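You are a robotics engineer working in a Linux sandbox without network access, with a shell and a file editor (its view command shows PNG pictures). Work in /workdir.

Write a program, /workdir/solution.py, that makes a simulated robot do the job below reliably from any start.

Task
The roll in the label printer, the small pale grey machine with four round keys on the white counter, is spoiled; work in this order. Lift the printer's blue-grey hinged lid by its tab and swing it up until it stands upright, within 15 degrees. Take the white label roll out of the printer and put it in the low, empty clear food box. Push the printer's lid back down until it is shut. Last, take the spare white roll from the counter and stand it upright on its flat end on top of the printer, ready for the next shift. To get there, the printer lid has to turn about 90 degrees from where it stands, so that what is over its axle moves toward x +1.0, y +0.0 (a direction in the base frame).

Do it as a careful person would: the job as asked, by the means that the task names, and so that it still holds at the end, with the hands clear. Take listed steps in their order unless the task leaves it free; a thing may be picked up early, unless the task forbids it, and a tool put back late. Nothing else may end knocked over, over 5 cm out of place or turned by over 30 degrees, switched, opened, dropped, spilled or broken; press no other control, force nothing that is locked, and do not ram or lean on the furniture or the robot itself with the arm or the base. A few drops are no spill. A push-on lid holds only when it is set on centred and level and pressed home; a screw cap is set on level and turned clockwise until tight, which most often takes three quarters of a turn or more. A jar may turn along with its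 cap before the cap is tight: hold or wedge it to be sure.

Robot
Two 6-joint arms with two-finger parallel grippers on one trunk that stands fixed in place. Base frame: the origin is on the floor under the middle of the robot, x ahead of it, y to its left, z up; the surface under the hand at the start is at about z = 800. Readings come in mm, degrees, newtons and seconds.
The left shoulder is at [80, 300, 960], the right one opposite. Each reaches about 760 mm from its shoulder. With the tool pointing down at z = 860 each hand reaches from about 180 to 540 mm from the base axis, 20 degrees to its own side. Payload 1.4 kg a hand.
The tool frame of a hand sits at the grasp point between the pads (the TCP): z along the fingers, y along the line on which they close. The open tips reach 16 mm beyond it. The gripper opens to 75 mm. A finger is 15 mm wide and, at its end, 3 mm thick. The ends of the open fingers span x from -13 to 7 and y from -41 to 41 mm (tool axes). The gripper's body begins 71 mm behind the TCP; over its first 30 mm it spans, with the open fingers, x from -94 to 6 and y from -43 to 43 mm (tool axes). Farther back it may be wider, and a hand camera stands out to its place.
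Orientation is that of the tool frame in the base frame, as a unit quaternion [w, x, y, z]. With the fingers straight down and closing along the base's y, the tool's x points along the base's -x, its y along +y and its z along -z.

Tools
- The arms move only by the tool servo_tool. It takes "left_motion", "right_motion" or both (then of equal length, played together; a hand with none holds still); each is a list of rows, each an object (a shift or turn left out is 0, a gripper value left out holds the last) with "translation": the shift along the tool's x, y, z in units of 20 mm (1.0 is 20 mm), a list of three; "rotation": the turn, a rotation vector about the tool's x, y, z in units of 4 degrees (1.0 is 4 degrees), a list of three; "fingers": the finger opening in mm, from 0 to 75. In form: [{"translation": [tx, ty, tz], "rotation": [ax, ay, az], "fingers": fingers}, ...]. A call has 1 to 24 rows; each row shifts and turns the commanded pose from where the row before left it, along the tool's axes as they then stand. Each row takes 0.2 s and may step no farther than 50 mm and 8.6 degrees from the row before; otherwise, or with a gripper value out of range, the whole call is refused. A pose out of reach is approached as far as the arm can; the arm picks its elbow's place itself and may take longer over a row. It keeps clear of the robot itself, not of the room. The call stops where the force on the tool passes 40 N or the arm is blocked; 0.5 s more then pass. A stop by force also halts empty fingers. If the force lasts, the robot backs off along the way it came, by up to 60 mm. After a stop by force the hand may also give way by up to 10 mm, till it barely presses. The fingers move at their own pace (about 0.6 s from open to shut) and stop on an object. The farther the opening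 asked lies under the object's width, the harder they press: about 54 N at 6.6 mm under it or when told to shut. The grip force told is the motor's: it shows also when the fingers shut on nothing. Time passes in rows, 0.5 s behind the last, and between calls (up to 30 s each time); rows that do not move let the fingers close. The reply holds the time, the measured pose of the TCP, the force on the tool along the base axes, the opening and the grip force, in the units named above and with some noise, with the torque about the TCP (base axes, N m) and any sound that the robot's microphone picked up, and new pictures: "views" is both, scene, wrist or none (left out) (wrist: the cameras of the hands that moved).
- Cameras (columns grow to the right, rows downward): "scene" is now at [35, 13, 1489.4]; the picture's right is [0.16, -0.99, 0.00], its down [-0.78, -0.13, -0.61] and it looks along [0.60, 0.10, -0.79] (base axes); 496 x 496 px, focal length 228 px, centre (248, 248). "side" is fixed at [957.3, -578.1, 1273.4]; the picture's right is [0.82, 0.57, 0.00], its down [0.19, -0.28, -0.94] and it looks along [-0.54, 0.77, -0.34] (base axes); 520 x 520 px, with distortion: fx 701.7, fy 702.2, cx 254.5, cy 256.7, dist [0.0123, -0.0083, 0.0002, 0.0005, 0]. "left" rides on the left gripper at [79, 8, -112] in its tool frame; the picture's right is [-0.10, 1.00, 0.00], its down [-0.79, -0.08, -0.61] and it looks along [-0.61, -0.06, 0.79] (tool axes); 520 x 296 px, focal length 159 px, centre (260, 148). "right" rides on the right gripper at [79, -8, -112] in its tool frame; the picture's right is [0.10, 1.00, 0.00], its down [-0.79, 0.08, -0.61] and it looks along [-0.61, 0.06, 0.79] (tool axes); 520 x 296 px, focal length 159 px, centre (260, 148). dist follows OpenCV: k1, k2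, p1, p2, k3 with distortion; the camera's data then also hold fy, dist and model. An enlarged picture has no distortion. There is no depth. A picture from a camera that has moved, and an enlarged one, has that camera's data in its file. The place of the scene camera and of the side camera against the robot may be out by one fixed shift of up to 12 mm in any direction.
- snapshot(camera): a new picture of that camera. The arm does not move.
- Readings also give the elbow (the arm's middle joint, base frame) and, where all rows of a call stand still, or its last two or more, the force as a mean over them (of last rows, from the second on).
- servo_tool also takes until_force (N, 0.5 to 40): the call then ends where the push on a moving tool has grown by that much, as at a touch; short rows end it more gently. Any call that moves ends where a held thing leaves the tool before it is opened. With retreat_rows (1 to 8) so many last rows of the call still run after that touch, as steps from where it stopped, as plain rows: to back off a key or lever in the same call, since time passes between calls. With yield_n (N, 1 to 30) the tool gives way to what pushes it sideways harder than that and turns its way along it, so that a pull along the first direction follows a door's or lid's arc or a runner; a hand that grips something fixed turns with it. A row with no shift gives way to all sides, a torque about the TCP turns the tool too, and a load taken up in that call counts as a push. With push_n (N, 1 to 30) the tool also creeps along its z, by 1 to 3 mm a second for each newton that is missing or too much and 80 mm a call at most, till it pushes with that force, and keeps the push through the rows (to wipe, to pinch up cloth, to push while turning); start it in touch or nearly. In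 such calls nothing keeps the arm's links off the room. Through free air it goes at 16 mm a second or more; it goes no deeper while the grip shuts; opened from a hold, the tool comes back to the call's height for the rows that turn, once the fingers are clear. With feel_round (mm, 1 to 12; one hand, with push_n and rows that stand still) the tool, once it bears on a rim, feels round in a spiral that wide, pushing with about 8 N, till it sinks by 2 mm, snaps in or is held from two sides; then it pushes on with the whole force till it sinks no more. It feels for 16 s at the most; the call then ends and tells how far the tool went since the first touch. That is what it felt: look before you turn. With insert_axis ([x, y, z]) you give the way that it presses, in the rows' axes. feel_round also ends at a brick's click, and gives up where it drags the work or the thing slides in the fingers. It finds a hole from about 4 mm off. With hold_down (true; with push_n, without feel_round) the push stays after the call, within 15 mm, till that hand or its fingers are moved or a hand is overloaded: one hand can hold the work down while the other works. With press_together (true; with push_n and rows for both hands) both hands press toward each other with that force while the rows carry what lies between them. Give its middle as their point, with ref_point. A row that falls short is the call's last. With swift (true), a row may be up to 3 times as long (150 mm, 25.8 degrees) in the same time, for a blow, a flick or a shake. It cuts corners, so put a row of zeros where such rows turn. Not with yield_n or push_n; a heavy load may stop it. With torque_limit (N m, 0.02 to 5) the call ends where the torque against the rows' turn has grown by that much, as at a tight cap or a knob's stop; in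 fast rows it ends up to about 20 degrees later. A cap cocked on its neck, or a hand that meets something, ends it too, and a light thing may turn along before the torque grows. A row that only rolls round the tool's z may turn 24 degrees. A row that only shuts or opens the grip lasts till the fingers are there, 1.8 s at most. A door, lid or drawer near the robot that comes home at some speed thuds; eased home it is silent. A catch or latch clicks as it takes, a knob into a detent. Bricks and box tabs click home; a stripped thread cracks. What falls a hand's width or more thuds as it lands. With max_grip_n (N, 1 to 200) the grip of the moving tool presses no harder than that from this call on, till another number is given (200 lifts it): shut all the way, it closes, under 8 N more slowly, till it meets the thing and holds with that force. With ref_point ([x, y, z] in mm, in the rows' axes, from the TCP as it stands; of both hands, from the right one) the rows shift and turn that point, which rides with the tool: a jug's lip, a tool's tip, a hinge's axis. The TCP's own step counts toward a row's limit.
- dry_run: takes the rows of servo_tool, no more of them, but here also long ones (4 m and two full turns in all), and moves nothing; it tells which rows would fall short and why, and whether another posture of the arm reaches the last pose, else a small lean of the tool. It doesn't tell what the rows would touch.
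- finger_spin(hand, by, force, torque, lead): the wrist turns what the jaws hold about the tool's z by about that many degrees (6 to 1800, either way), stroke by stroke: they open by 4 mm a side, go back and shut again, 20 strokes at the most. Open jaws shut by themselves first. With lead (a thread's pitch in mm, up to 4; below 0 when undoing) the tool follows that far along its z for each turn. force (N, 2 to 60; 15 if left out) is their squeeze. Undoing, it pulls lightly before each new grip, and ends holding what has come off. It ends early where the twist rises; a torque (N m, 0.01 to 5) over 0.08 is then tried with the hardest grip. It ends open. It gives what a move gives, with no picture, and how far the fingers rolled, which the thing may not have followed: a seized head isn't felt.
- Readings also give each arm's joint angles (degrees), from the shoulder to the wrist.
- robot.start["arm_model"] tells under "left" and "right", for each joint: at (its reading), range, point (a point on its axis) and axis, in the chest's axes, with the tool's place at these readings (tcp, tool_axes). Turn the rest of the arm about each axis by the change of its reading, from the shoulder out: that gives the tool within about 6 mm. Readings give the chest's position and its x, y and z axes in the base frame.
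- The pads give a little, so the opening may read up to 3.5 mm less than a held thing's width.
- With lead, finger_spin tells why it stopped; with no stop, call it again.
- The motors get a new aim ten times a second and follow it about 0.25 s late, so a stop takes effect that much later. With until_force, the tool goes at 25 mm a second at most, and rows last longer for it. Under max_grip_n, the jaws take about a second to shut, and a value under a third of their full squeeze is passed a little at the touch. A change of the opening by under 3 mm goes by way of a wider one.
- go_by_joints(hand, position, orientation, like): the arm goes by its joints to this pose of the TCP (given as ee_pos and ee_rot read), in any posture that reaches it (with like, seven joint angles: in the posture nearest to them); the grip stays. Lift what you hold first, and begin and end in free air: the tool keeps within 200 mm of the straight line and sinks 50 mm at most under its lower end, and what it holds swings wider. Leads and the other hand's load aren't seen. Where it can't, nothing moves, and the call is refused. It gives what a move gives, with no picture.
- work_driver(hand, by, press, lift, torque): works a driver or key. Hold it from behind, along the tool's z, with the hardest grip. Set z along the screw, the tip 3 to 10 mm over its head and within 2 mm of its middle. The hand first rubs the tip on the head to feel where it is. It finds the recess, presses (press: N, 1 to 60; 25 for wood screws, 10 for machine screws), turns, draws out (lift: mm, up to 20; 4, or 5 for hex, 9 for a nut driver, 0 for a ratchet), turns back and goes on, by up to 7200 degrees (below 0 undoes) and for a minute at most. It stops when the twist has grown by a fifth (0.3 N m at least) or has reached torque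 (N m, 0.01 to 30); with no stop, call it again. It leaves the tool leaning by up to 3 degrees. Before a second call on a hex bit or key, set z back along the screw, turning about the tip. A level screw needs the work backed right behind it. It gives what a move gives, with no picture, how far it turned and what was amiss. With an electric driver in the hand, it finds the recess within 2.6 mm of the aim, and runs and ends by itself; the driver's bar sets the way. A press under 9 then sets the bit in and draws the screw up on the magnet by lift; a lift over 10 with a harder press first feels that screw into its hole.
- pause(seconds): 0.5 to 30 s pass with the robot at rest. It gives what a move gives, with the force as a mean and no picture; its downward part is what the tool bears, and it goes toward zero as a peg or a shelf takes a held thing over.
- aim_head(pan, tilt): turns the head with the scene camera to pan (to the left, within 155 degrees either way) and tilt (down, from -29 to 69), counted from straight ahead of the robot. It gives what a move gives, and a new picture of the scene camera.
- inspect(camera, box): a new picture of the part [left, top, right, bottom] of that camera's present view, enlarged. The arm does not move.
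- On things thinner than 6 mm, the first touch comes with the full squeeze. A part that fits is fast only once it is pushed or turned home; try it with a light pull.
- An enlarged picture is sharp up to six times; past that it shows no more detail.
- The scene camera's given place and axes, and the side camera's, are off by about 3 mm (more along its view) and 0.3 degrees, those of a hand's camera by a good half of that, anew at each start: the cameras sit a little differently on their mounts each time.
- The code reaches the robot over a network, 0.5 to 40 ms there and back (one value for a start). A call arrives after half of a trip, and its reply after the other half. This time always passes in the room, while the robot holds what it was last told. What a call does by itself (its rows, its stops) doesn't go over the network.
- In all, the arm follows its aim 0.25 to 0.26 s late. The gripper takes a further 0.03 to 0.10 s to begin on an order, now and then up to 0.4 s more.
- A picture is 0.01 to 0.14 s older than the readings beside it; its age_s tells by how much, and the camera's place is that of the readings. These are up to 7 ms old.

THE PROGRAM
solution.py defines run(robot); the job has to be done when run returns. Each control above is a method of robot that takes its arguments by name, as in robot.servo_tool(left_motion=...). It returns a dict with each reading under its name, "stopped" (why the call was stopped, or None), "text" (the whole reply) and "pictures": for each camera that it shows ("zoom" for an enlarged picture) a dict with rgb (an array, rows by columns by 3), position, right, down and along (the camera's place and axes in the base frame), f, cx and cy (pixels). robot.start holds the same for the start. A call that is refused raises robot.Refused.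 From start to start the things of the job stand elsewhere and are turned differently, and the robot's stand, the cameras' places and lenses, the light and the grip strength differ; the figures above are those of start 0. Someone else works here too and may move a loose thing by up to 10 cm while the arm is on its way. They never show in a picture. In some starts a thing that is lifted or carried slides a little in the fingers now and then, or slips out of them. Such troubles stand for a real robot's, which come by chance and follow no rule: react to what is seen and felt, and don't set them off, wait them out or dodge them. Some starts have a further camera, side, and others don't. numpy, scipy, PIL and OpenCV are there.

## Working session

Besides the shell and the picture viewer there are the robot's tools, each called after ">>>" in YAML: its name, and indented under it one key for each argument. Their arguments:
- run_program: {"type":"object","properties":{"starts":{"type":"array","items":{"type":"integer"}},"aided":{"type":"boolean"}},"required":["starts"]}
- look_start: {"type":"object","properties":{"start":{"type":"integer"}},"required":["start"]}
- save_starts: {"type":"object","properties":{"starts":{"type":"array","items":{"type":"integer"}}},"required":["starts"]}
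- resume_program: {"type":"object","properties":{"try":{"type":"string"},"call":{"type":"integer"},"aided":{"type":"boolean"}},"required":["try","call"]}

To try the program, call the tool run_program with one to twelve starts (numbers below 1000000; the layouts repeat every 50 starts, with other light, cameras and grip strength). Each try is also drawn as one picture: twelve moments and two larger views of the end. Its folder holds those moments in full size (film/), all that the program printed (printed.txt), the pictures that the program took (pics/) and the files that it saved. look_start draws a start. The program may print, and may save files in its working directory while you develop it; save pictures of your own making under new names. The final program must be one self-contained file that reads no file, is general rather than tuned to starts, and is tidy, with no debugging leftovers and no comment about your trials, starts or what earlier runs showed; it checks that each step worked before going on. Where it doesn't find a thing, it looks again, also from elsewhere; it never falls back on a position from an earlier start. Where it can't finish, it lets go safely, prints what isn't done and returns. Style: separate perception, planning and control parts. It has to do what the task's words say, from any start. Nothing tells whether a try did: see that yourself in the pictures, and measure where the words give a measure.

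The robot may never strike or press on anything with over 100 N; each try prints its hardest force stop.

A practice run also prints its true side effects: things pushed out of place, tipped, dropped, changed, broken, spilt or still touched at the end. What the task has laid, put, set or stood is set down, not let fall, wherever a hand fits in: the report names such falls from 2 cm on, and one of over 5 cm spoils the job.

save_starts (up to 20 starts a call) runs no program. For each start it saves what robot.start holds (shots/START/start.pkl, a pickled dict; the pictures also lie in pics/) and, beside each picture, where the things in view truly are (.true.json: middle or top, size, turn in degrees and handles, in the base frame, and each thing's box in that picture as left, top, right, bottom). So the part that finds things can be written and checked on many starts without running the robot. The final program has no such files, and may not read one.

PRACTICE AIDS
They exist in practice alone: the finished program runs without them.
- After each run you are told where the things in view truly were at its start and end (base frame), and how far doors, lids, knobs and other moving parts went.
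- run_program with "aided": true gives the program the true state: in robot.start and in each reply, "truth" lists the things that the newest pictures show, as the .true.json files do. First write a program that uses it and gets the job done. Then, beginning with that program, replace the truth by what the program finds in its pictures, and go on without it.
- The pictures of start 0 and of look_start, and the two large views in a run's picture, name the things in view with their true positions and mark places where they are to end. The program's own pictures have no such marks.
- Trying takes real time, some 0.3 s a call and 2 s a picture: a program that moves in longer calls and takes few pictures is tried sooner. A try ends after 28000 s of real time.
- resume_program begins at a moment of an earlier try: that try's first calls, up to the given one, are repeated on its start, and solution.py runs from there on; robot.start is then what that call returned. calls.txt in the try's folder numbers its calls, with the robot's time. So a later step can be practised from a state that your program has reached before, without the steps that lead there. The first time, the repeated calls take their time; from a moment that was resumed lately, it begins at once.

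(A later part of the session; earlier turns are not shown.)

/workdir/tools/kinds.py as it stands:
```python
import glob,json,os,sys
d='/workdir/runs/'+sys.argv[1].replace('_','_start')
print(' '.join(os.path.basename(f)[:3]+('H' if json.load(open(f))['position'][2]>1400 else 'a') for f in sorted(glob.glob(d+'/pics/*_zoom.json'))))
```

View /workdir/view/a.png

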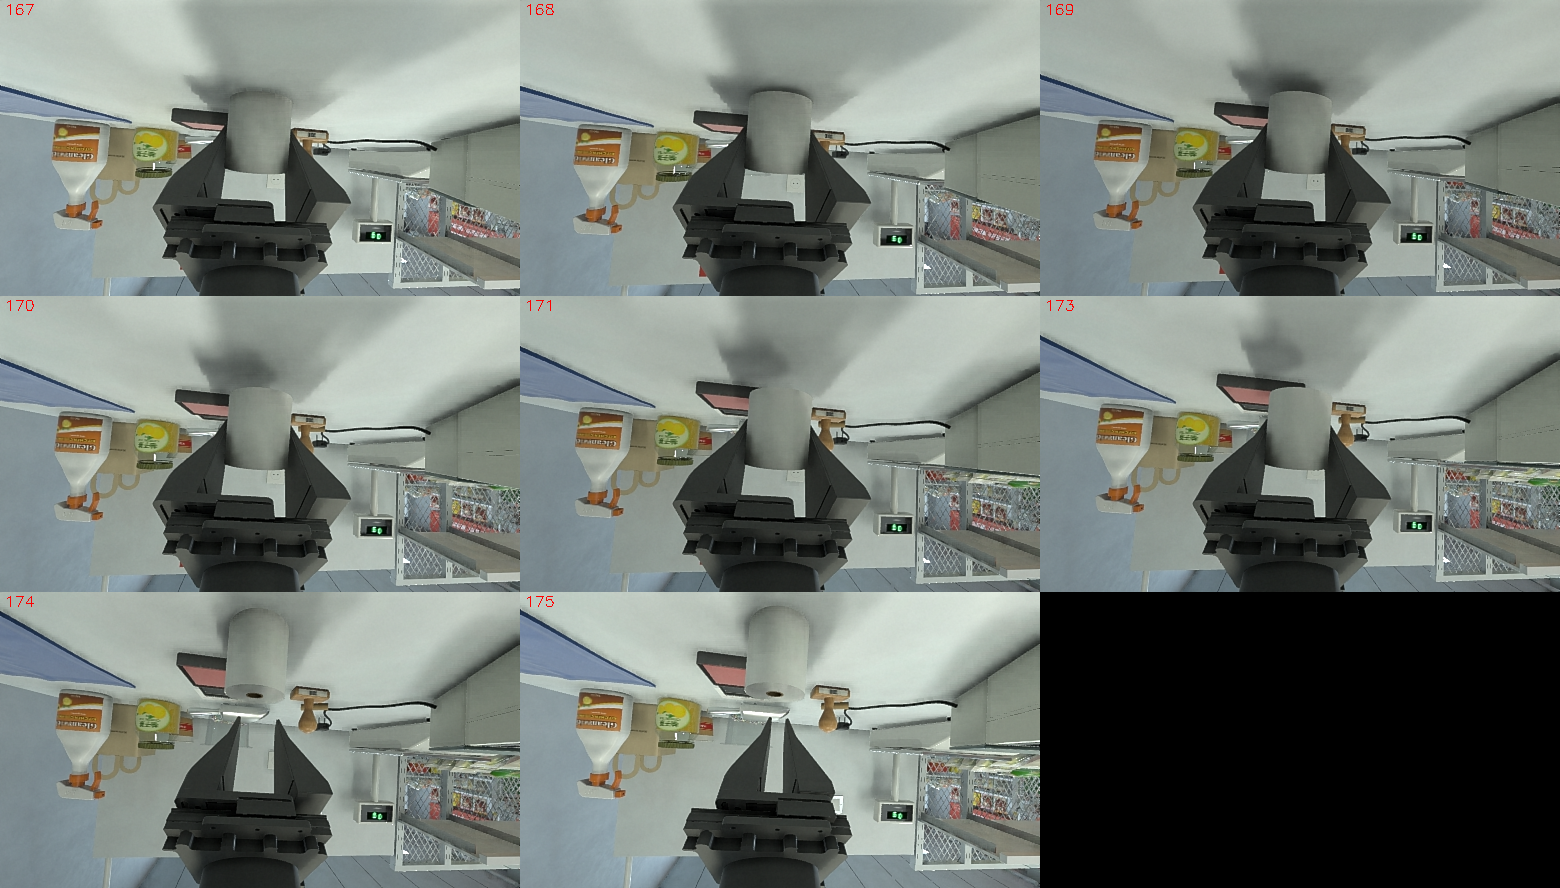

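>>> run_program:
  starts: [1145,1146,1247,1148,1201,1152,1153,1154,1155,1156,1172,1227]

```text
start 1145: the program ran to its end; ended at 399 s after 182 calls; force stops 0; side effects: none; picture: runs/041_start1145/film.png
truly, at the start (base frame, mm): printer lid middle [602.0, 37.0, 889.0], turned to -0.0 degrees (shut 0.0, open 105.0); sample box middle [538.0, 286.0, 830.0], turned -6.0 degrees; label roll middle [483.0, -282.0, 829.0], turned 171.0 degrees; label printer middle [540.0, 53.0, 842.0], turned -104.0 degrees; biscuit price key middle [496.0, 122.0, 887.0], slid to -0.0 (shut 0.0, open 2.0); rusk price key middle [487.0, 86.0, 887.0], slid to -0.0 (shut 0.0, open 2.0); sweets price key middle [478.0, 50.0, 887.0], slid to -0.0 (shut 0.0, open 2.0); print key middle [468.0, 13.0, 887.0], slid to -0.0 (shut 0.0, open 2.0); ink pad middle [700.0, -330.0, 808.0], turned -90.0 degrees; rubber stamp middle [700.0, -190.0, 839.0], turned -90.0 degrees; left counter drawer middle [620.0, 160.0, 645.0], slid to 0.0 (shut 0.0, open 380.0); right counter drawer middle [620.0, -520.0, 645.0], slid to 0.0 (shut 0.0, open 380.0); shop scale tare button middle [796.0, 260.0, 864.0], slid to -0.0 (shut 0.0, open 2.0); old price card middle [797.0, -340.0, 800.0], turned -90.0 degrees; empty roll core middle [775.0, -145.0, 808.0], turned -150.0 degrees; scan key middle [615.0, 660.0, 829.0], slid to -0.0 (shut 0.0, open 2.0)
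truly, at the end (base frame, mm): printer lid middle [602.0, 37.0, 889.0], turned to -0.0 degrees (shut 0.0, open 105.0); label roll middle [519.0, 286.0, 831.0], turned -109.0 degrees; sample box middle [538.0, 285.0, 830.0], turned -6.0 degrees; label roll middle [597.0, 28.0, 919.0], turned -165.0 degrees; label printer middle [540.0, 53.0, 842.0], turned -104.0 degrees; biscuit price key middle [496.0, 122.0, 887.0], slid to -0.0 (shut 0.0, open 2.0)
truly, parts that move: printer lid turns from 0 (shut) to 105 (open) degrees: -0 at the start, -0 to 88.6 on the way, -0 at the end; biscuit price key slides from 0 (shut) to 2 (open) mm: -0 at the start, -0 to -0 on the way, -0 at the end; rusk price key slides from 0 (shut) to 2 (open) mm: -0 at the start, -0 to -0 on the way, -0 at the end; sweets price key slides from 0 (shut) to 2 (open) mm: -0 at the start, -0 to -0 on the way, -0 at the end; print key slides from 0 (shut) to 2 (open) mm: -0 at the start, -0 to -0 on the way, -0 at the end; left counter drawer slides from 0 (shut) to 380 (open) mm: 0 at the start, 0 to 0 on the way, 0 at the end; right counter drawer slides from 0 (shut) to 380 (open) mm: 0 at the start, 0 to 0 on the way, 0 at the end; shop scale tare button slides from 0 (shut) to 2 (open) mm: -0 at the start, -0 to -0 on the way, -0 at the end
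Done.

start 1146: the program ran to its end; ended at 338 s after 161 calls; force stops 0; side effects: none; picture: runs/041_start1146/film.png
truly, at the start (base frame, mm): printer lid middle [477.0, 52.0, 889.0], turned to -0.0 degrees (shut 0.0, open 105.0); sample box middle [484.0, 313.0, 830.0], turned 152.0 degrees; label roll middle [354.0, -245.0, 829.0], turned -108.0 degrees; label printer middle [413.0, 48.0, 842.0], turned -87.0 degrees; biscuit price key middle [350.0, 102.0, 887.0], slid to -0.0 (shut 0.0, open 2.0); ink pad middle [600.0, -330.0, 808.0], turned -90.0 degrees; rusk price key middle [352.0, 64.0, 887.0], slid to -0.0 (shut 0.0, open 2.0); rubber stamp middle [600.0, -190.0, 839.0], turned -90.0 degrees; sweets price key middle [354.0, 27.0, 887.0], slid to -0.0 (shut 0.0, open 2.0); print key middle [356.0, -11.0, 887.0], slid to -0.0 (shut 0.0, open 2.0); shop scale tare button middle [696.0, 260.0, 864.0], slid to -0.0 (shut 0.0, open 2.0); left counter drawer middle [520.0, 160.0, 645.0], slid to 0.0 (shut 0.0, open 380.0); old price card middle [697.0, -340.0, 800.0], turned -90.0 degrees; empty roll core middle [675.0, -145.0, 808.0], turned -150.0 degrees; right counter drawer middle [520.0, -520.0, 645.0], slid to 0.0 (shut 0.0, open 380.0); label printer cord middle [651.0, -65.0, 813.0]
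truly, at the end (base frame, mm): printer lid middle [477.0, 51.0, 889.0], turned to -0.0 degrees (shut 0.0, open 105.0); label roll middle [483.0, 311.0, 831.0], turned -120.0 degrees; sample box middle [484.0, 313.0, 830.0], turned 152.0 degrees; label roll middle [475.0, 48.0, 919.0], turned -71.0 degrees; label printer middle [413.0, 48.0, 842.0], turned -87.0 degrees; scan key middle [515.0, 660.0, 829.0], slid to -0.0 (shut 0.0, open 2.0); biscuit price key middle [350.0, 102.0, 887.0], slid to -0.0 (shut 0.0, open 2.0); price checker middle [530.0, 660.0, 814.0], turned -90.0 degrees; ink pad middle [600.0, -330.0, 808.0], turned -90.0 degrees; microfibre cloth middle [521.0, -681.0, 803.0], its own corners [[355.0, -511.0, 803.0], [353.0, -835.0, 804.0], [676.0, -843.0, 803.0], [678.0, -520.0, 805.0]], 100% lying open; rusk price key middle [352.0, 64.0, 887.0], slid to -0.0 (shut 0.0, open 2.0)
truly, parts that move: printer lid turns from 0 (shut) to 105 (open) degrees: -0 at the start, -0 to 87.7 on the way, -0 at the end; biscuit price key slides from 0 (shut) to 2 (open) mm: -0 at the start, -0 to -0 on the way, -0 at the end; rusk price key slides from 0 (shut) to 2 (open) mm: -0 at the start, -0 to -0 on the way, -0 at the end; sweets price key slides from 0 (shut) to 2 (open) mm: -0 at the start, -0 to -0 on the way, -0 at the end; print key slides from 0 (shut) to 2 (open) mm: -0 at the start, -0 to -0 on the way, -0 at the end; shop scale tare button slides from 0 (shut) to 2 (open) mm: -0 at the start, -0 to -0 on the way, -0 at the end; left counter drawer slides from 0 (shut) to 380 (open) mm: 0 at the start, 0 to 0 on the way, 0 at the end; right counter drawer slides from 0 (shut) to 380 (open) mm: 0 at the start, 0 to 0 on the way, 0 at the end
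Done.

start 1247: the program ran to its end; ended at 492 s after 230 calls; force stops 0; side effects: none; picture: runs/041_start1247/film.png
truly, at the start (base frame, mm): printer lid middle [665.0, 11.0, 889.0], turned to -0.0 degrees (shut 0.0, open 105.0); sample box middle [589.0, 233.0, 830.0], turned -144.0 degrees; label roll middle [467.0, -331.0, 829.0], turned 139.0 degrees; label printer middle [601.0, 14.0, 842.0], turned -93.0 degrees; biscuit price key middle [544.0, 72.0, 887.0], slid to -0.0 (shut 0.0, open 2.0); ink pad middle [700.0, -330.0, 808.0], turned -90.0 degrees; print key middle [539.0, -40.0, 887.0], slid to -0.0 (shut 0.0, open 2.0); rusk price key middle [542.0, 35.0, 887.0], slid to -0.0 (shut 0.0, open 2.0); rubber stamp middle [700.0, -190.0, 839.0], turned -90.0 degrees; sweets price key middle [540.0, -2.0, 887.0], slid to -0.0 (shut 0.0, open 2.0); left counter drawer middle [620.0, 160.0, 645.0], slid to 0.0 (shut 0.0, open 380.0); right counter drawer middle [620.0, -520.0, 645.0], slid to 0.0 (shut 0.0, open 380.0); shop scale tare button middle [796.0, 260.0, 864.0], slid to -0.0 (shut 0.0, open 2.0); old price card middle [797.0, -340.0, 800.0], turned -90.0 degrees; empty roll core middle [775.0, -145.0, 808.0], turned -150.0 degrees; scan key middle [615.0, 660.0, 829.0], slid to -0.0 (shut 0.0, open 2.0)
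truly, at the end (base frame, mm): printer lid middle [648.0, 18.0, 889.0], turned to -0.0 degrees (shut 0.0, open 105.0); label roll middle [595.0, 237.0, 831.0], turned -51.0 degrees; sample box middle [589.0, 233.0, 830.0], turned -144.0 degrees; label roll middle [645.0, 11.0, 919.0], turned 157.0 degrees; label printer middle [583.0, 22.0, 842.0], turned -93.0 degrees
truly, parts that move: printer lid turns from 0 (shut) to 105 (open) degrees: -0 at the start, -0 to 92.9 on the way, -0 at the end; biscuit price key slides from 0 (shut) to 2 (open) mm: -0 at the start, -0 to -0 on the way, -0 at the end; print key slides from 0 (shut) to 2 (open) mm: -0 at the start, -0 to -0 on the way, -0 at the end; rusk price key slides from 0 (shut) to 2 (open) mm: -0 at the start, -0 to -0 on the way, -0 at the end; sweets price key slides from 0 (shut) to 2 (open) mm: -0 at the start, -0 to -0 on the way, -0 at the end; left counter drawer slides from 0 (shut) to 380 (open) mm: 0 at the start, 0 to 0 on the way, 0 at the end; right counter drawer slides from 0 (shut) to 380 (open) mm: 0 at the start, 0 to 0 on the way, 0 at the end; shop scale tare button slides from 0 (shut) to 2 (open) mm: -0 at the start, -0 to -0 on the way, -0 at the end
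Done.

start 1148: the program ran to its end; ended at 345 s after 153 calls; force stops 0; side effects: none; picture: runs/041_start1148/film.png
truly, at the start (base frame, mm): printer lid middle [494.0, 100.0, 889.0], turned to -0.0 degrees (shut 0.0, open 105.0); sample box middle [411.0, 280.0, 830.0], turned -4.0 degrees; label roll middle [433.0, -151.0, 829.0], turned -159.0 degrees; label printer middle [431.0, 85.0, 842.0], turned -77.0 degrees; biscuit price key middle [360.0, 127.0, 887.0], slid to -0.0 (shut 0.0, open 2.0); ink pad middle [600.0, -280.0, 808.0], turned -90.0 degrees; rusk price key middle [369.0, 90.0, 887.0], slid to -0.0 (shut 0.0, open 2.0); sweets price key middle [377.0, 54.0, 887.0], slid to -0.0 (shut 0.0, open 2.0); rubber stamp middle [600.0, -140.0, 839.0], turned -90.0 degrees; print key middle [386.0, 17.0, 887.0], slid to -0.0 (shut 0.0, open 2.0); left counter drawer middle [520.0, 210.0, 645.0], slid to 0.0 (shut 0.0, open 380.0); shop scale tare button middle [696.0, 310.0, 864.0], slid to -0.0 (shut 0.0, open 2.0); old price card middle [697.0, -290.0, 800.0], turned -90.0 degrees; right counter drawer middle [520.0, -470.0, 645.0], slid to 0.0 (shut 0.0, open 380.0); empty roll core middle [675.0, -95.0, 808.0], turned -150.0 degrees; microfibre cloth middle [521.0, -631.0, 803.0], its own corners [[355.0, -461.0, 803.0], [353.0, -785.0, 804.0], [676.0, -793.0, 803.0], [678.0, -470.0, 805.0]], 100% lying open
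truly, at the end (base frame, mm): printer lid middle [494.0, 100.0, 889.0], turned to -0.0 degrees (shut 0.0, open 105.0); label roll middle [412.0, 277.0, 831.0], turned -101.0 degrees; sample box middle [411.0, 280.0, 830.0], turned -4.0 degrees; label roll middle [492.0, 102.0, 919.0], turned -138.0 degrees; label printer middle [431.0, 85.0, 842.0], turned -77.0 degrees; biscuit price key middle [360.0, 127.0, 887.0], slid to -0.0 (shut 0.0, open 2.0); microfibre cloth middle [521.0, -631.0, 803.0], its own corners [[355.0, -461.0, 803.0], [353.0, -785.0, 804.0], [676.0, -793.0, 803.0], [678.0, -470.0, 805.0]], 100% lying open; rusk price key middle [369.0, 90.0, 887.0], slid to -0.0 (shut 0.0, open 2.0); ink pad middle [600.0, -280.0, 808.0], turned -90.0 degrees; sweets price key middle [377.0, 54.0, 887.0], slid to -0.0 (shut 0.0, open 2.0); price checker middle [530.0, 710.0, 814.0], turned -90.0 degrees
truly, parts that move: printer lid turns from 0 (shut) to 105 (open) degrees: -0 at the start, -0 to 89 on the way, -0 at the end; biscuit price key slides from 0 (shut) to 2 (open) mm: -0 at the start, -0 to -0 on the way, -0 at the end; rusk price key slides from 0 (shut) to 2 (open) mm: -0 at the start, -0 to -0 on the way, -0 at the end; sweets price key slides from 0 (shut) to 2 (open) mm: -0 at the start, -0 to -0 on the way, -0 at the end; print key slides from 0 (shut) to 2 (open) mm: -0 at the start, -0 to -0 on the way, -0 at the end; left counter drawer slides from 0 (shut) to 380 (open) mm: 0 at the start, 0 to 0 on the way, 0 at the end; shop scale tare button slides from 0 (shut) to 2 (open) mm: -0 at the start, -0 to -0 on the way, -0 at the end; right counter drawer slides from 0 (shut) to 380 (open) mm: 0 at the start, 0 to 0 on the way, 0 at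 the end
Done.

start 1201: the program ran to its end; ended at 541 s after 241 calls; force stops 0; side effects: none; picture: runs/041_start1201/film.png
truly, at the start (base frame, mm): printer lid middle [590.0, -64.0, 889.0], turned to -0.0 degrees (shut 0.0, open 105.0); sample box middle [489.0, 300.0, 830.0], turned -176.0 degrees; label roll middle [502.0, -339.0, 829.0], turned 18.0 degrees; label printer middle [574.0, -2.0, 842.0], turned -166.0 degrees; label printer cord middle [433.0, -159.0, 819.0]; label printer plug middle [525.0, -182.0, 821.0], turned -89.0 degrees; print key middle [505.0, 42.0, 887.0], slid to -0.0 (shut 0.0, open 2.0); sweets price key middle [541.0, 51.0, 887.0], slid to -0.0 (shut 0.0, open 2.0); ink pad middle [700.0, -330.0, 808.0], turned -90.0 degrees; rusk price key middle [577.0, 60.0, 887.0], slid to -0.0 (shut 0.0, open 2.0); biscuit price key middle [614.0, 70.0, 887.0], slid to -0.0 (shut 0.0, open 2.0); rubber stamp middle [700.0, -190.0, 839.0], turned -90.0 degrees; left counter drawer middle [620.0, 160.0, 645.0], slid to 0.0 (shut 0.0, open 380.0); right counter drawer middle [620.0, -520.0, 645.0], slid to 0.0 (shut 0.0, open 380.0); shop scale tare button middle [796.0, 260.0, 864.0], slid to -0.0 (shut 0.0, open 2.0); old price card middle [797.0, -340.0, 800.0], turned -90.0 degrees
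truly, at the end (base frame, mm): printer lid middle [574.0, -54.0, 889.0], turned to -0.0 degrees (shut 0.0, open 105.0); label roll middle [494.0, 299.0, 831.0], turned 102.0 degrees; sample box middle [489.0, 300.0, 830.0], turned -177.0 degrees; label roll middle [576.0, -51.0, 919.0], turned 77.0 degrees; label printer middle [556.0, 9.0, 842.0], turned -164.0 degrees; label printer cord middle [416.0, -149.0, 820.0]; label printer plug middle [505.0, -179.0, 821.0], turned -90.0 degrees
truly, parts that move: printer lid turns from 0 (shut) to 105 (open) degrees: -0 at the start, -0 to 89.6 on the way, -0 at the end; print key slides from 0 (shut) to 2 (open) mm: -0 at the start, -0 to -0 on the way, -0 at the end; sweets price key slides from 0 (shut) to 2 (open) mm: -0 at the start, -0 to -0 on the way, -0 at the end; rusk price key slides from 0 (shut) to 2 (open) mm: -0 at the start, -0 to -0 on the way, -0 at the end; biscuit price key slides from 0 (shut) to 2 (open) mm: -0 at the start, -0 to -0 on the way, -0 at the end; left counter drawer slides from 0 (shut) to 380 (open) mm: 0 at the start, 0 to 0 on the way, 0 at the end; right counter drawer slides from 0 (shut) to 380 (open) mm: 0 at the start, 0 to 0 on the way, 0 at the end; shop scale tare button slides from 0 (shut) to 2 (open) mm: -0 at the start, -0 to -0 on the way, -0 at the end
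Looking again: the right arm was stopped: stopped in row 8 (right hand): the held thing left the tool; the commanded pose is now the measured one.
Done.

start 1152: the program ran to its end; ended at 405 s after 181 calls; force stops 0; side effects: none; picture: runs/041_start1152/film.png
truly, at the start (base frame, mm): printer lid middle [549.0, -13.0, 889.0], turned to -0.0 degrees (shut 0.0, open 105.0); sample box middle [417.0, 168.0, 830.0], turned -3.0 degrees; label roll middle [378.0, -240.0, 829.0], turned -57.0 degrees; label printer middle [490.0, -38.0, 842.0], turned -67.0 degrees; print key middle [457.0, -113.0, 887.0], slid to -0.0 (shut 0.0, open 2.0); ink pad middle [600.0, -380.0, 808.0], turned -90.0 degrees; rubber stamp middle [600.0, -240.0, 839.0], turned -90.0 degrees; sweets price key middle [442.0, -78.0, 887.0], slid to -0.0 (shut 0.0, open 2.0); rusk price key middle [427.0, -44.0, 887.0], slid to -0.0 (shut 0.0, open 2.0); biscuit price key middle [413.0, -10.0, 887.0], slid to -0.0 (shut 0.0, open 2.0); empty roll core middle [675.0, -195.0, 808.0], turned -150.0 degrees; shop scale tare button middle [696.0, 210.0, 864.0], slid to -0.0 (shut 0.0, open 2.0); old price card middle [697.0, -390.0, 800.0], turned -90.0 degrees; left counter drawer middle [520.0, 110.0, 645.0], slid to 0.0 (shut 0.0, open 380.0); scan key middle [515.0, 610.0, 829.0], slid to -0.0 (shut 0.0, open 2.0); price checker middle [530.0, 610.0, 814.0], turned -90.0 degrees
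truly, at the end (base frame, mm): printer lid middle [549.0, -13.0, 889.0], turned to -0.0 degrees (shut 0.0, open 105.0); label roll middle [419.0, 170.0, 831.0], turned 87.0 degrees; sample box middle [417.0, 168.0, 830.0], turned -3.0 degrees; label roll middle [551.0, -14.0, 919.0], turned -26.0 degrees; label printer middle [490.0, -38.0, 842.0], turned -67.0 degrees; scan key middle [515.0, 610.0, 829.0], slid to -0.0 (shut 0.0, open 2.0); price checker middle [530.0, 610.0, 814.0], turned -90.0 degrees; ink pad middle [600.0, -380.0, 808.0], turned -90.0 degrees; print key middle [457.0, -113.0, 887.0], slid to -0.0 (shut 0.0, open 2.0); sweets price key middle [442.0, -78.0, 887.0], slid to -0.0 (shut 0.0, open 2.0)
truly, parts that move: printer lid turns from 0 (shut) to 105 (open) degrees: -0 at the start, -0 to 90.2 on the way, -0 at the end; print key slides from 0 (shut) to 2 (open) mm: -0 at the start, -0 to -0 on the way, -0 at the end; sweets price key slides from 0 (shut) to 2 (open) mm: -0 at the start, -0 to -0 on the way, -0 at the end; rusk price key slides from 0 (shut) to 2 (open) mm: -0 at the start, -0 to -0 on the way, -0 at the end; biscuit price key slides from 0 (shut) to 2 (open) mm: -0 at the start, -0 to -0 on the way, -0 at the end; shop scale tare button slides from 0 (shut) to 2 (open) mm: -0 at the start, -0 to -0 on the way, -0 at the end; left counter drawer slides from 0 (shut) to 380 (open) mm: 0 at the start, 0 to 0 on the way, 0 at the end; scan key slides from 0 (shut) to 2 (open) mm: -0 at the start, -0 to -0 on the way, -0 at the end
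Looking again: the spare roll is not where it was.
Done.

start 1153: the program ran to its end; ended at 420 s after 189 calls; force stops 0; side effects: none; picture: runs/041_start1153/film.png
truly, at the start (base frame, mm): printer lid middle [546.0, -5.0, 889.0], turned to -0.0 degrees (shut 0.0, open 105.0); sample box middle [561.0, 231.0, 830.0], turned 74.0 degrees; label roll middle [519.0, -187.0, 829.0], turned -152.0 degrees; label printer middle [482.0, -6.0, 842.0], turned -89.0 degrees; ink pad middle [600.0, -330.0, 808.0], turned -90.0 degrees; rubber stamp middle [600.0, -190.0, 839.0], turned -90.0 degrees; print key middle [423.0, -64.0, 887.0], slid to -0.0 (shut 0.0, open 2.0); biscuit price key middle [421.0, 48.0, 887.0], slid to -0.0 (shut 0.0, open 2.0); sweets price key middle [422.0, -27.0, 887.0], slid to -0.0 (shut 0.0, open 2.0); rusk price key middle [422.0, 11.0, 887.0], slid to -0.0 (shut 0.0, open 2.0); shop scale tare button middle [696.0, 260.0, 864.0], slid to -0.0 (shut 0.0, open 2.0); left counter drawer middle [520.0, 160.0, 645.0], slid to 0.0 (shut 0.0, open 380.0); old price card middle [697.0, -340.0, 800.0], turned -90.0 degrees; empty roll core middle [674.0, -145.0, 808.0], turned -135.0 degrees; right counter drawer middle [520.0, -520.0, 645.0], slid to 0.0 (shut 0.0, open 380.0); label printer cord middle [700.0, -113.0, 820.0]
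truly, at the end (base frame, mm): printer lid middle [546.0, -5.0, 889.0], turned to -0.0 degrees (shut 0.0, open 105.0); label roll middle [565.0, 229.0, 831.0], turned 166.0 degrees; sample box middle [561.0, 231.0, 830.0], turned 74.0 degrees; label roll middle [553.0, -2.0, 919.0], turned -130.0 degrees; label printer middle [482.0, -6.0, 842.0], turned -89.0 degrees; scan key middle [515.0, 660.0, 829.0], slid to -0.0 (shut 0.0, open 2.0); price checker middle [530.0, 660.0, 814.0], turned -90.0 degrees; microfibre cloth middle [521.0, -681.0, 803.0], its own corners [[355.0, -511.0, 803.0], [353.0, -835.0, 804.0], [676.0, -843.0, 803.0], [678.0, -520.0, 805.0]], 100% lying open; ink pad middle [600.0, -330.0, 808.0], turned -90.0 degrees; biscuit price key middle [421.0, 48.0, 887.0], slid to -0.0 (shut 0.0, open 2.0)
truly, parts that move: printer lid turns from 0 (shut) to 105 (open) degrees: -0 at the start, -0 to 92.6 on the way, -0 at the end; print key slides from 0 (shut) to 2 (open) mm: -0 at the start, -0 to -0 on the way, -0 at the end; biscuit price key slides from 0 (shut) to 2 (open) mm: -0 at the start, -0 to -0 on the way, -0 at the end; sweets price key slides from 0 (shut) to 2 (open) mm: -0 at the start, -0 to -0 on the way, -0 at the end; rusk price key slides from 0 (shut) to 2 (open) mm: -0 at the start, -0 to -0 on the way, -0 at the end; shop scale tare button slides from 0 (shut) to 2 (open) mm: -0 at the start, -0 to -0 on the way, -0 at the end; left counter drawer slides from 0 (shut) to 380 (open) mm: 0 at the start, 0 to 0 on the way, 0 at the end; right counter drawer slides from 0 (shut) to 380 (open) mm: 0 at the start, 0 to 0 on the way, 0 at the end
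Done.

start 1154: the program ran to its end; ended at 416 s after 184 calls; force stops 0; side effects: none; picture: runs/041_start1154/film.png
truly, at the start (base frame, mm): printer lid middle [542.0, 20.0, 889.0], turned to -0.0 degrees (shut 0.0, open 105.0); sample box middle [459.0, 386.0, 830.0], turned 40.0 degrees; label roll middle [534.0, -211.0, 829.0], turned -60.0 degrees; label printer middle [477.0, 20.0, 842.0], turned -90.0 degrees; ink pad middle [600.0, -330.0, 808.0], turned -90.0 degrees; biscuit price key middle [418.0, 76.0, 887.0], slid to -0.0 (shut 0.0, open 2.0); rubber stamp middle [600.0, -190.0, 839.0], turned -90.0 degrees; rusk price key middle [418.0, 39.0, 887.0], slid to -0.0 (shut 0.0, open 2.0); print key middle [418.0, -36.0, 887.0], slid to -0.0 (shut 0.0, open 2.0); sweets price key middle [418.0, 1.0, 887.0], slid to -0.0 (shut 0.0, open 2.0); shop scale tare button middle [696.0, 260.0, 864.0], slid to -0.0 (shut 0.0, open 2.0); left counter drawer middle [520.0, 160.0, 645.0], slid to 0.0 (shut 0.0, open 380.0); old price card middle [697.0, -340.0, 800.0], turned -90.0 degrees; empty roll core middle [675.0, -145.0, 808.0], turned -150.0 degrees; right counter drawer middle [520.0, -520.0, 645.0], slid to 0.0 (shut 0.0, open 380.0); label printer cord middle [694.0, -99.0, 812.0]
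truly, at the end (base frame, mm): printer lid middle [542.0, 20.0, 889.0], turned to -0.0 degrees (shut 0.0, open 105.0); label roll middle [459.0, 394.0, 831.0], turned -50.0 degrees; sample box middle [459.0, 386.0, 830.0], turned 40.0 degrees; label roll middle [541.0, 22.0, 919.0], turned -36.0 degrees; label printer middle [478.0, 20.0, 842.0], turned -90.0 degrees; scan key middle [515.0, 660.0, 829.0], slid to -0.0 (shut 0.0, open 2.0); price checker middle [530.0, 660.0, 814.0], turned -90.0 degrees; ink pad middle [600.0, -330.0, 808.0], turned -90.0 degrees; microfibre cloth middle [521.0, -681.0, 803.0], its own corners [[355.0, -511.0, 803.0], [353.0, -835.0, 804.0], [676.0, -843.0, 803.0], [678.0, -520.0, 805.0]], 100% lying open; biscuit price key middle [418.0, 76.0, 887.0], slid to -0.0 (shut 0.0, open 2.0)
truly, parts that move: printer lid turns from 0 (shut) to 105 (open) degrees: -0 at the start, -0 to 93.8 on the way, -0 at the end; biscuit price key slides from 0 (shut) to 2 (open) mm: -0 at the start, -0 to -0 on the way, -0 at the end; rusk price key slides from 0 (shut) to 2 (open) mm: -0 at the start, -0 to -0 on the way, -0 at the end; print key slides from 0 (shut) to 2 (open) mm: -0 at the start, -0 to -0 on the way, -0 at the end; sweets price key slides from 0 (shut) to 2 (open) mm: -0 at the start, -0 to -0 on the way, -0 at the end; shop scale tare button slides from 0 (shut) to 2 (open) mm: -0 at the start, -0 to -0 on the way, -0 at the end; left counter drawer slides from 0 (shut) to 380 (open) mm: 0 at the start, 0 to 0 on the way, 0 at the end; right counter drawer slides from 0 (shut) to 380 (open) mm: 0 at the start, 0 to 0 on the way, 0 at the end
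Done.

start 1155: the program ran to its end; ended at 371 s after 169 calls; force stops 0; side effects: none; picture: runs/041_start1155/film.png
truly, at the start (base frame, mm): printer lid middle [564.0, 13.0, 889.0], turned to -0.0 degrees (shut 0.0, open 105.0); sample box middle [477.0, 318.0, 830.0], turned -56.0 degrees; label roll middle [470.0, -345.0, 829.0], turned -87.0 degrees; label printer middle [503.0, -7.0, 842.0], turned -72.0 degrees; print key middle [464.0, -79.0, 887.0], slid to -0.0 (shut 0.0, open 2.0); ink pad middle [650.0, -380.0, 808.0], turned -90.0 degrees; sweets price key middle [453.0, -43.0, 887.0], slid to -0.0 (shut 0.0, open 2.0); rubber stamp middle [650.0, -240.0, 839.0], turned -90.0 degrees; biscuit price key middle [429.0, 28.0, 887.0], slid to -0.0 (shut 0.0, open 2.0); rusk price key middle [441.0, -8.0, 887.0], slid to -0.0 (shut 0.0, open 2.0); left counter drawer middle [570.0, 110.0, 645.0], slid to 0.0 (shut 0.0, open 380.0); empty roll core middle [725.0, -195.0, 808.0], turned -150.0 degrees; scan key middle [565.0, 610.0, 829.0], slid to -0.0 (shut 0.0, open 2.0); shop scale tare button middle [746.0, 210.0, 864.0], slid to -0.0 (shut 0.0, open 2.0); price checker middle [580.0, 610.0, 814.0], turned -90.0 degrees; old price card middle [747.0, -390.0, 800.0], turned -90.0 degrees
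truly, at the end (base frame, mm): printer lid middle [564.0, 13.0, 889.0], turned to -0.0 degrees (shut 0.0, open 105.0); label roll middle [476.0, 317.0, 831.0], turned -137.0 degrees; sample box middle [477.0, 318.0, 830.0], turned -56.0 degrees; label roll middle [568.0, 14.0, 919.0], turned -56.0 degrees; label printer middle [503.0, -7.0, 842.0], turned -72.0 degrees; scan key middle [565.0, 610.0, 829.0], slid to -0.0 (shut 0.0, open 2.0); price checker middle [580.0, 610.0, 814.0], turned -90.0 degrees; ink pad middle [650.0, -380.0, 808.0], turned -90.0 degrees; print key middle [464.0, -79.0, 887.0], slid to -0.0 (shut 0.0, open 2.0)
truly, parts that move: printer lid turns from 0 (shut) to 105 (open) degrees: -0 at the start, -0 to 90.5 on the way, -0 at the end; print key slides from 0 (shut) to 2 (open) mm: -0 at the start, -0 to -0 on the way, -0 at the end; sweets price key slides from 0 (shut) to 2 (open) mm: -0 at the start, -0 to -0 on the way, -0 at the end; biscuit price key slides from 0 (shut) to 2 (open) mm: -0 at the start, -0 to -0 on the way, -0 at the end; rusk price key slides from 0 (shut) to 2 (open) mm: -0 at the start, -0 to -0 on the way, -0 at the end; left counter drawer slides from 0 (shut) to 380 (open) mm: 0 at the start, 0 to 0 on the way, 0 at the end; scan key slides from 0 (shut) to 2 (open) mm: -0 at the start, -0 to -0 on the way, -0 at the end; shop scale tare button slides from 0 (shut) to 2 (open) mm: -0 at the start, -0 to -0 on the way, -0 at the end
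Done.

start 1156: the program ran to its end; ended at 468 s after 217 calls; force stops 0; side effects: none; picture: runs/041_start1156/film.png
truly, at the start (base frame, mm): printer lid middle [637.0, -36.0, 889.0], turned to -0.0 degrees (shut 0.0, open 105.0); sample box middle [461.0, 287.0, 830.0], turned -97.0 degrees; label roll middle [449.0, -230.0, 829.0], turned 153.0 degrees; label printer middle [581.0, -4.0, 842.0], turned -120.0 degrees; biscuit price key middle [557.0, 75.0, 887.0], slid to -0.0 (shut 0.0, open 2.0); ink pad middle [700.0, -330.0, 808.0], turned -90.0 degrees; rusk price key middle [539.0, 42.0, 887.0], slid to -0.0 (shut 0.0, open 2.0); print key middle [502.0, -23.0, 887.0], slid to -0.0 (shut 0.0, open 2.0); sweets price key middle [520.0, 9.0, 887.0], slid to -0.0 (shut 0.0, open 2.0); rubber stamp middle [700.0, -190.0, 839.0], turned -90.0 degrees; left counter drawer middle [620.0, 160.0, 645.0], slid to 0.0 (shut 0.0, open 380.0); right counter drawer middle [620.0, -520.0, 645.0], slid to 0.0 (shut 0.0, open 380.0); shop scale tare button middle [796.0, 260.0, 864.0], slid to -0.0 (shut 0.0, open 2.0); label printer cord middle [756.0, -114.0, 818.0]; old price card middle [797.0, -340.0, 800.0], turned -90.0 degrees; empty roll core middle [774.0, -145.0, 808.0], turned 28.0 degrees
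truly, at the end (base frame, mm): printer lid middle [633.0, -24.0, 889.0], turned to -0.0 degrees (shut 0.0, open 105.0); label roll middle [464.0, 289.0, 831.0], turned -131.0 degrees; sample box middle [461.0, 287.0, 830.0], turned -97.0 degrees; label roll middle [633.0, -26.0, 919.0], turned 149.0 degrees; label printer middle [577.0, 7.0, 842.0], turned -120.0 degrees
truly, parts that move: printer lid turns from 0 (shut) to 105 (open) degrees: -0 at the start, -0 to 90.9 on the way, -0 at the end; biscuit price key slides from 0 (shut) to 2 (open) mm: -0 at the start, -0 to -0 on the way, -0 at the end; rusk price key slides from 0 (shut) to 2 (open) mm: -0 at the start, -0 to -0 on the way, -0 at the end; print key slides from 0 (shut) to 2 (open) mm: -0 at the start, -0 to -0 on the way, -0 at the end; sweets price key slides from 0 (shut) to 2 (open) mm: -0 at the start, -0 to -0 on the way, -0 at the end; left counter drawer slides from 0 (shut) to 380 (open) mm: 0 at the start, 0 to 0 on the way, 0 at the end; right counter drawer slides from 0 (shut) to 380 (open) mm: 0 at the start, 0 to 0 on the way, 0 at the end; shop scale tare button slides from 0 (shut) to 2 (open) mm: -0 at the start, -0 to -0 on the way, -0 at the end
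Done.

start 1172: the program ran to its end; ended at 339 s after 154 calls; force stops 0; side effects: none; picture: runs/041_start1172/film.png
truly, at the start (base frame, mm): printer lid middle [592.0, 143.0, 889.0], turned to -0.0 degrees (shut 0.0, open 105.0); sample box middle [537.0, 383.0, 830.0], turned -6.0 degrees; label roll middle [417.0, -189.0, 829.0], turned -80.0 degrees; label printer middle [535.0, 112.0, 842.0], turned -62.0 degrees; biscuit price key middle [456.0, 134.0, 887.0], slid to -0.0 (shut 0.0, open 2.0); rusk price key middle [474.0, 101.0, 887.0], slid to -0.0 (shut 0.0, open 2.0); ink pad middle [650.0, -330.0, 808.0], turned -90.0 degrees; sweets price key middle [491.0, 68.0, 887.0], slid to -0.0 (shut 0.0, open 2.0); rubber stamp middle [650.0, -190.0, 839.0], turned -90.0 degrees; print key middle [509.0, 34.0, 887.0], slid to -0.0 (shut 0.0, open 2.0); left counter drawer middle [570.0, 160.0, 645.0], slid to 0.0 (shut 0.0, open 380.0); shop scale tare button middle [746.0, 260.0, 864.0], slid to -0.0 (shut 0.0, open 2.0); old price card middle [747.0, -340.0, 800.0], turned -90.0 degrees; right counter drawer middle [570.0, -520.0, 645.0], slid to 0.0 (shut 0.0, open 380.0); empty roll core middle [725.0, -145.0, 808.0], turned -150.0 degrees; scan key middle [565.0, 660.0, 829.0], slid to -0.0 (shut 0.0, open 2.0)
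truly, at the end (base frame, mm): printer lid middle [592.0, 142.0, 889.0], turned to -0.0 degrees (shut 0.0, open 105.0); label roll middle [531.0, 379.0, 831.0], turned -104.0 degrees; sample box middle [537.0, 383.0, 830.0], turned -6.0 degrees; label roll middle [594.0, 138.0, 919.0], turned -36.0 degrees; label printer middle [535.0, 112.0, 842.0], turned -62.0 degrees; biscuit price key middle [456.0, 134.0, 887.0], slid to -0.0 (shut 0.0, open 2.0); scan key middle [565.0, 660.0, 829.0], slid to -0.0 (shut 0.0, open 2.0); rusk price key middle [474.0, 101.0, 887.0], slid to -0.0 (shut 0.0, open 2.0); microfibre cloth middle [571.0, -681.0, 803.0], its own corners [[405.0, -511.0, 803.0], [403.0, -835.0, 804.0], [726.0, -843.0, 803.0], [728.0, -520.0, 805.0]], 100% lying open; price checker middle [580.0, 660.0, 814.0], turned -90.0 degrees; ink pad middle [650.0, -330.0, 808.0], turned -90.0 degrees
truly, parts that move: printer lid turns from 0 (shut) to 105 (open) degrees: -0 at the start, -0 to 88.7 on the way, -0 at the end; biscuit price key slides from 0 (shut) to 2 (open) mm: -0 at the start, -0 to -0 on the way, -0 at the end; rusk price key slides from 0 (shut) to 2 (open) mm: -0 at the start, -0 to -0 on the way, -0 at the end; sweets price key slides from 0 (shut) to 2 (open) mm: -0 at the start, -0 to -0 on the way, -0 at the end; print key slides from 0 (shut) to 2 (open) mm: -0 at the start, -0 to -0 on the way, -0 at the end; left counter drawer slides from 0 (shut) to 380 (open) mm: 0 at the start, 0 to 0 on the way, 0 at the end; shop scale tare button slides from 0 (shut) to 2 (open) mm: -0 at the start, -0 to -0 on the way, -0 at the end; right counter drawer slides from 0 (shut) to 380 (open) mm: 0 at the start, 0 to 0 on the way, 0 at the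 end
Done.

start 1227: the program ran to its end; ended at 414 s after 182 calls; force stops 0; side effects: none; picture: runs/041_start1227/film.png
truly, at the start (base frame, mm): printer lid middle [604.0, 93.0, 889.0], turned to -0.0 degrees (shut 0.0, open 105.0); sample box middle [487.0, 309.0, 830.0], turned 129.0 degrees; label roll middle [576.0, -205.0, 829.0], turned 174.0 degrees; label printer middle [545.0, 67.0, 842.0], turned -67.0 degrees; biscuit price key middle [468.0, 95.0, 887.0], slid to -0.0 (shut 0.0, open 2.0); rusk price key middle [482.0, 61.0, 887.0], slid to -0.0 (shut 0.0, open 2.0); sweets price key middle [497.0, 26.0, 887.0], slid to -0.0 (shut 0.0, open 2.0); ink pad middle [700.0, -330.0, 808.0], turned -90.0 degrees; print key middle [512.0, -8.0, 887.0], slid to -0.0 (shut 0.0, open 2.0); rubber stamp middle [700.0, -190.0, 839.0], turned -90.0 degrees; left counter drawer middle [620.0, 160.0, 645.0], slid to 0.0 (shut 0.0, open 380.0); right counter drawer middle [620.0, -520.0, 645.0], slid to 0.0 (shut 0.0, open 380.0); shop scale tare button middle [796.0, 260.0, 864.0], slid to -0.0 (shut 0.0, open 2.0); old price card middle [797.0, -340.0, 800.0], turned -90.0 degrees; empty roll core middle [775.0, -145.0, 808.0], turned -150.0 degrees; scan key middle [615.0, 660.0, 829.0], slid to -0.0 (shut 0.0, open 2.0)
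truly, at the end (base frame, mm): printer lid middle [604.0, 93.0, 889.0], turned to -0.0 degrees (shut 0.0, open 105.0); label roll middle [487.0, 308.0, 831.0], turned 44.0 degrees; sample box middle [487.0, 309.0, 830.0], turned 129.0 degrees; label roll middle [603.0, 82.0, 919.0], turned -142.0 degrees; label printer middle [545.0, 67.0, 842.0], turned -67.0 degrees; biscuit price key middle [468.0, 95.0, 887.0], slid to -0.0 (shut 0.0, open 2.0)
truly, parts that move: printer lid turns from 0 (shut) to 105 (open) degrees: -0 at the start, -0 to 93.4 on the way, -0 at the end; biscuit price key slides from 0 (shut) to 2 (open) mm: -0 at the start, -0 to -0 on the way, -0 at the end; rusk price key slides from 0 (shut) to 2 (open) mm: -0 at the start, -0 to -0 on the way, -0 at the end; sweets price key slides from 0 (shut) to 2 (open) mm: -0 at the start, -0 to -0 on the way, -0 at the end; print key slides from 0 (shut) to 2 (open) mm: -0 at the start, -0 to -0 on the way, -0 at the end; left counter drawer slides from 0 (shut) to 380 (open) mm: 0 at the start, 0 to 0 on the way, 0 at the end; right counter drawer slides from 0 (shut) to 380 (open) mm: 0 at the start, 0 to 0 on the way, 0 at the end; shop scale tare button slides from 0 (shut) to 2 (open) mm: -0 at the start, -0 to -0 on the way, -0 at the end
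Done.
```

View /workdir/runs/041_start1201/film.png

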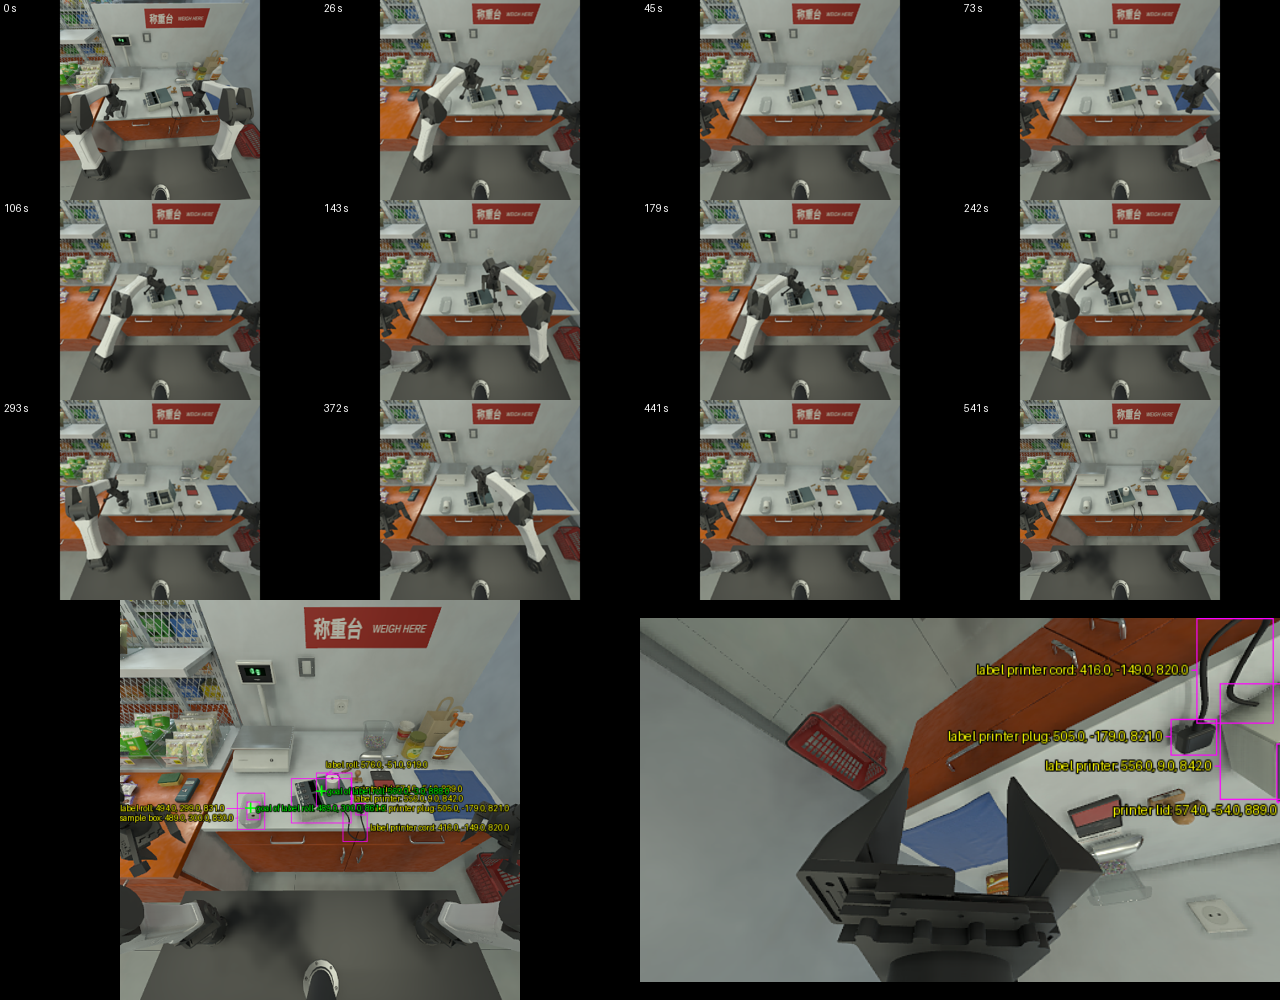

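```bash
cd /workdir && cmp solution.py runs/041_start1227/solution.py && echo same-as-tested; grep -n -E "open\(|pickle|np\.load|imread|imwrite|truth|debug|TODO|start [0-9]|trial" solution.py | head; grep -n "print(" solution.py; grep -n -E "^(import|from) " solution.py; grep -c "left the tool" runs/03[789]_*/printed.txt runs/041_*/printed.txt | grep -v ":0"; python3 tools/kinds.py 041_1201
```

```text
same-as-tested
1693:    def in_the_open(self, eye, points, clearance):
1701:        return find_box(view, centre, reach, lambda boxes: self.in_the_open(view.camera.p, boxes.p + 50 * Z, 36))
1718:        possible = np.where(rolls.p[:, 2] > PANEL_HEIGHT, top, self.in_the_open(eye, rolls.p, 20))
1826:            print(f"Looking again: {trouble}.")
1843:                print(f"Backing off: {trouble}.")
1926:            print(f"The printer stays {self.displacement():.0f} mm from where it stood.")
2212:            print(f"Stopped: {trouble}. Not done: {'; '.join(name for name, _ in steps[k:])}.")
2215:    print("Done.")
7:import copy
8:import math
9:from collections import namedtuple
10:from functools import partial
12:import cv2
13:import numpy as np
14:from scipy.optimize import least_squares
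15:from scipy.spatial import KDTree
16:from scipy.spatial.transform import Rotation
runs/037_start1194/printed.txt:1
runs/039_start1134/printed.txt:3
runs/041_start1201/printed.txt:1
007H 008H 009H 010H 012H 016a 020a 024a 031a 035a 039a 043H 044H 048a 050H 071H 076a 082a 085H 097H 114H 115H 119a 121H 136a 151H 152H 153H 159a 162H 178H 190H 194a 196H 217H 218H 219H 220H 221H 224a 238H 239H 240H 241H 244a 259a 260H 276H 277H 278H
```

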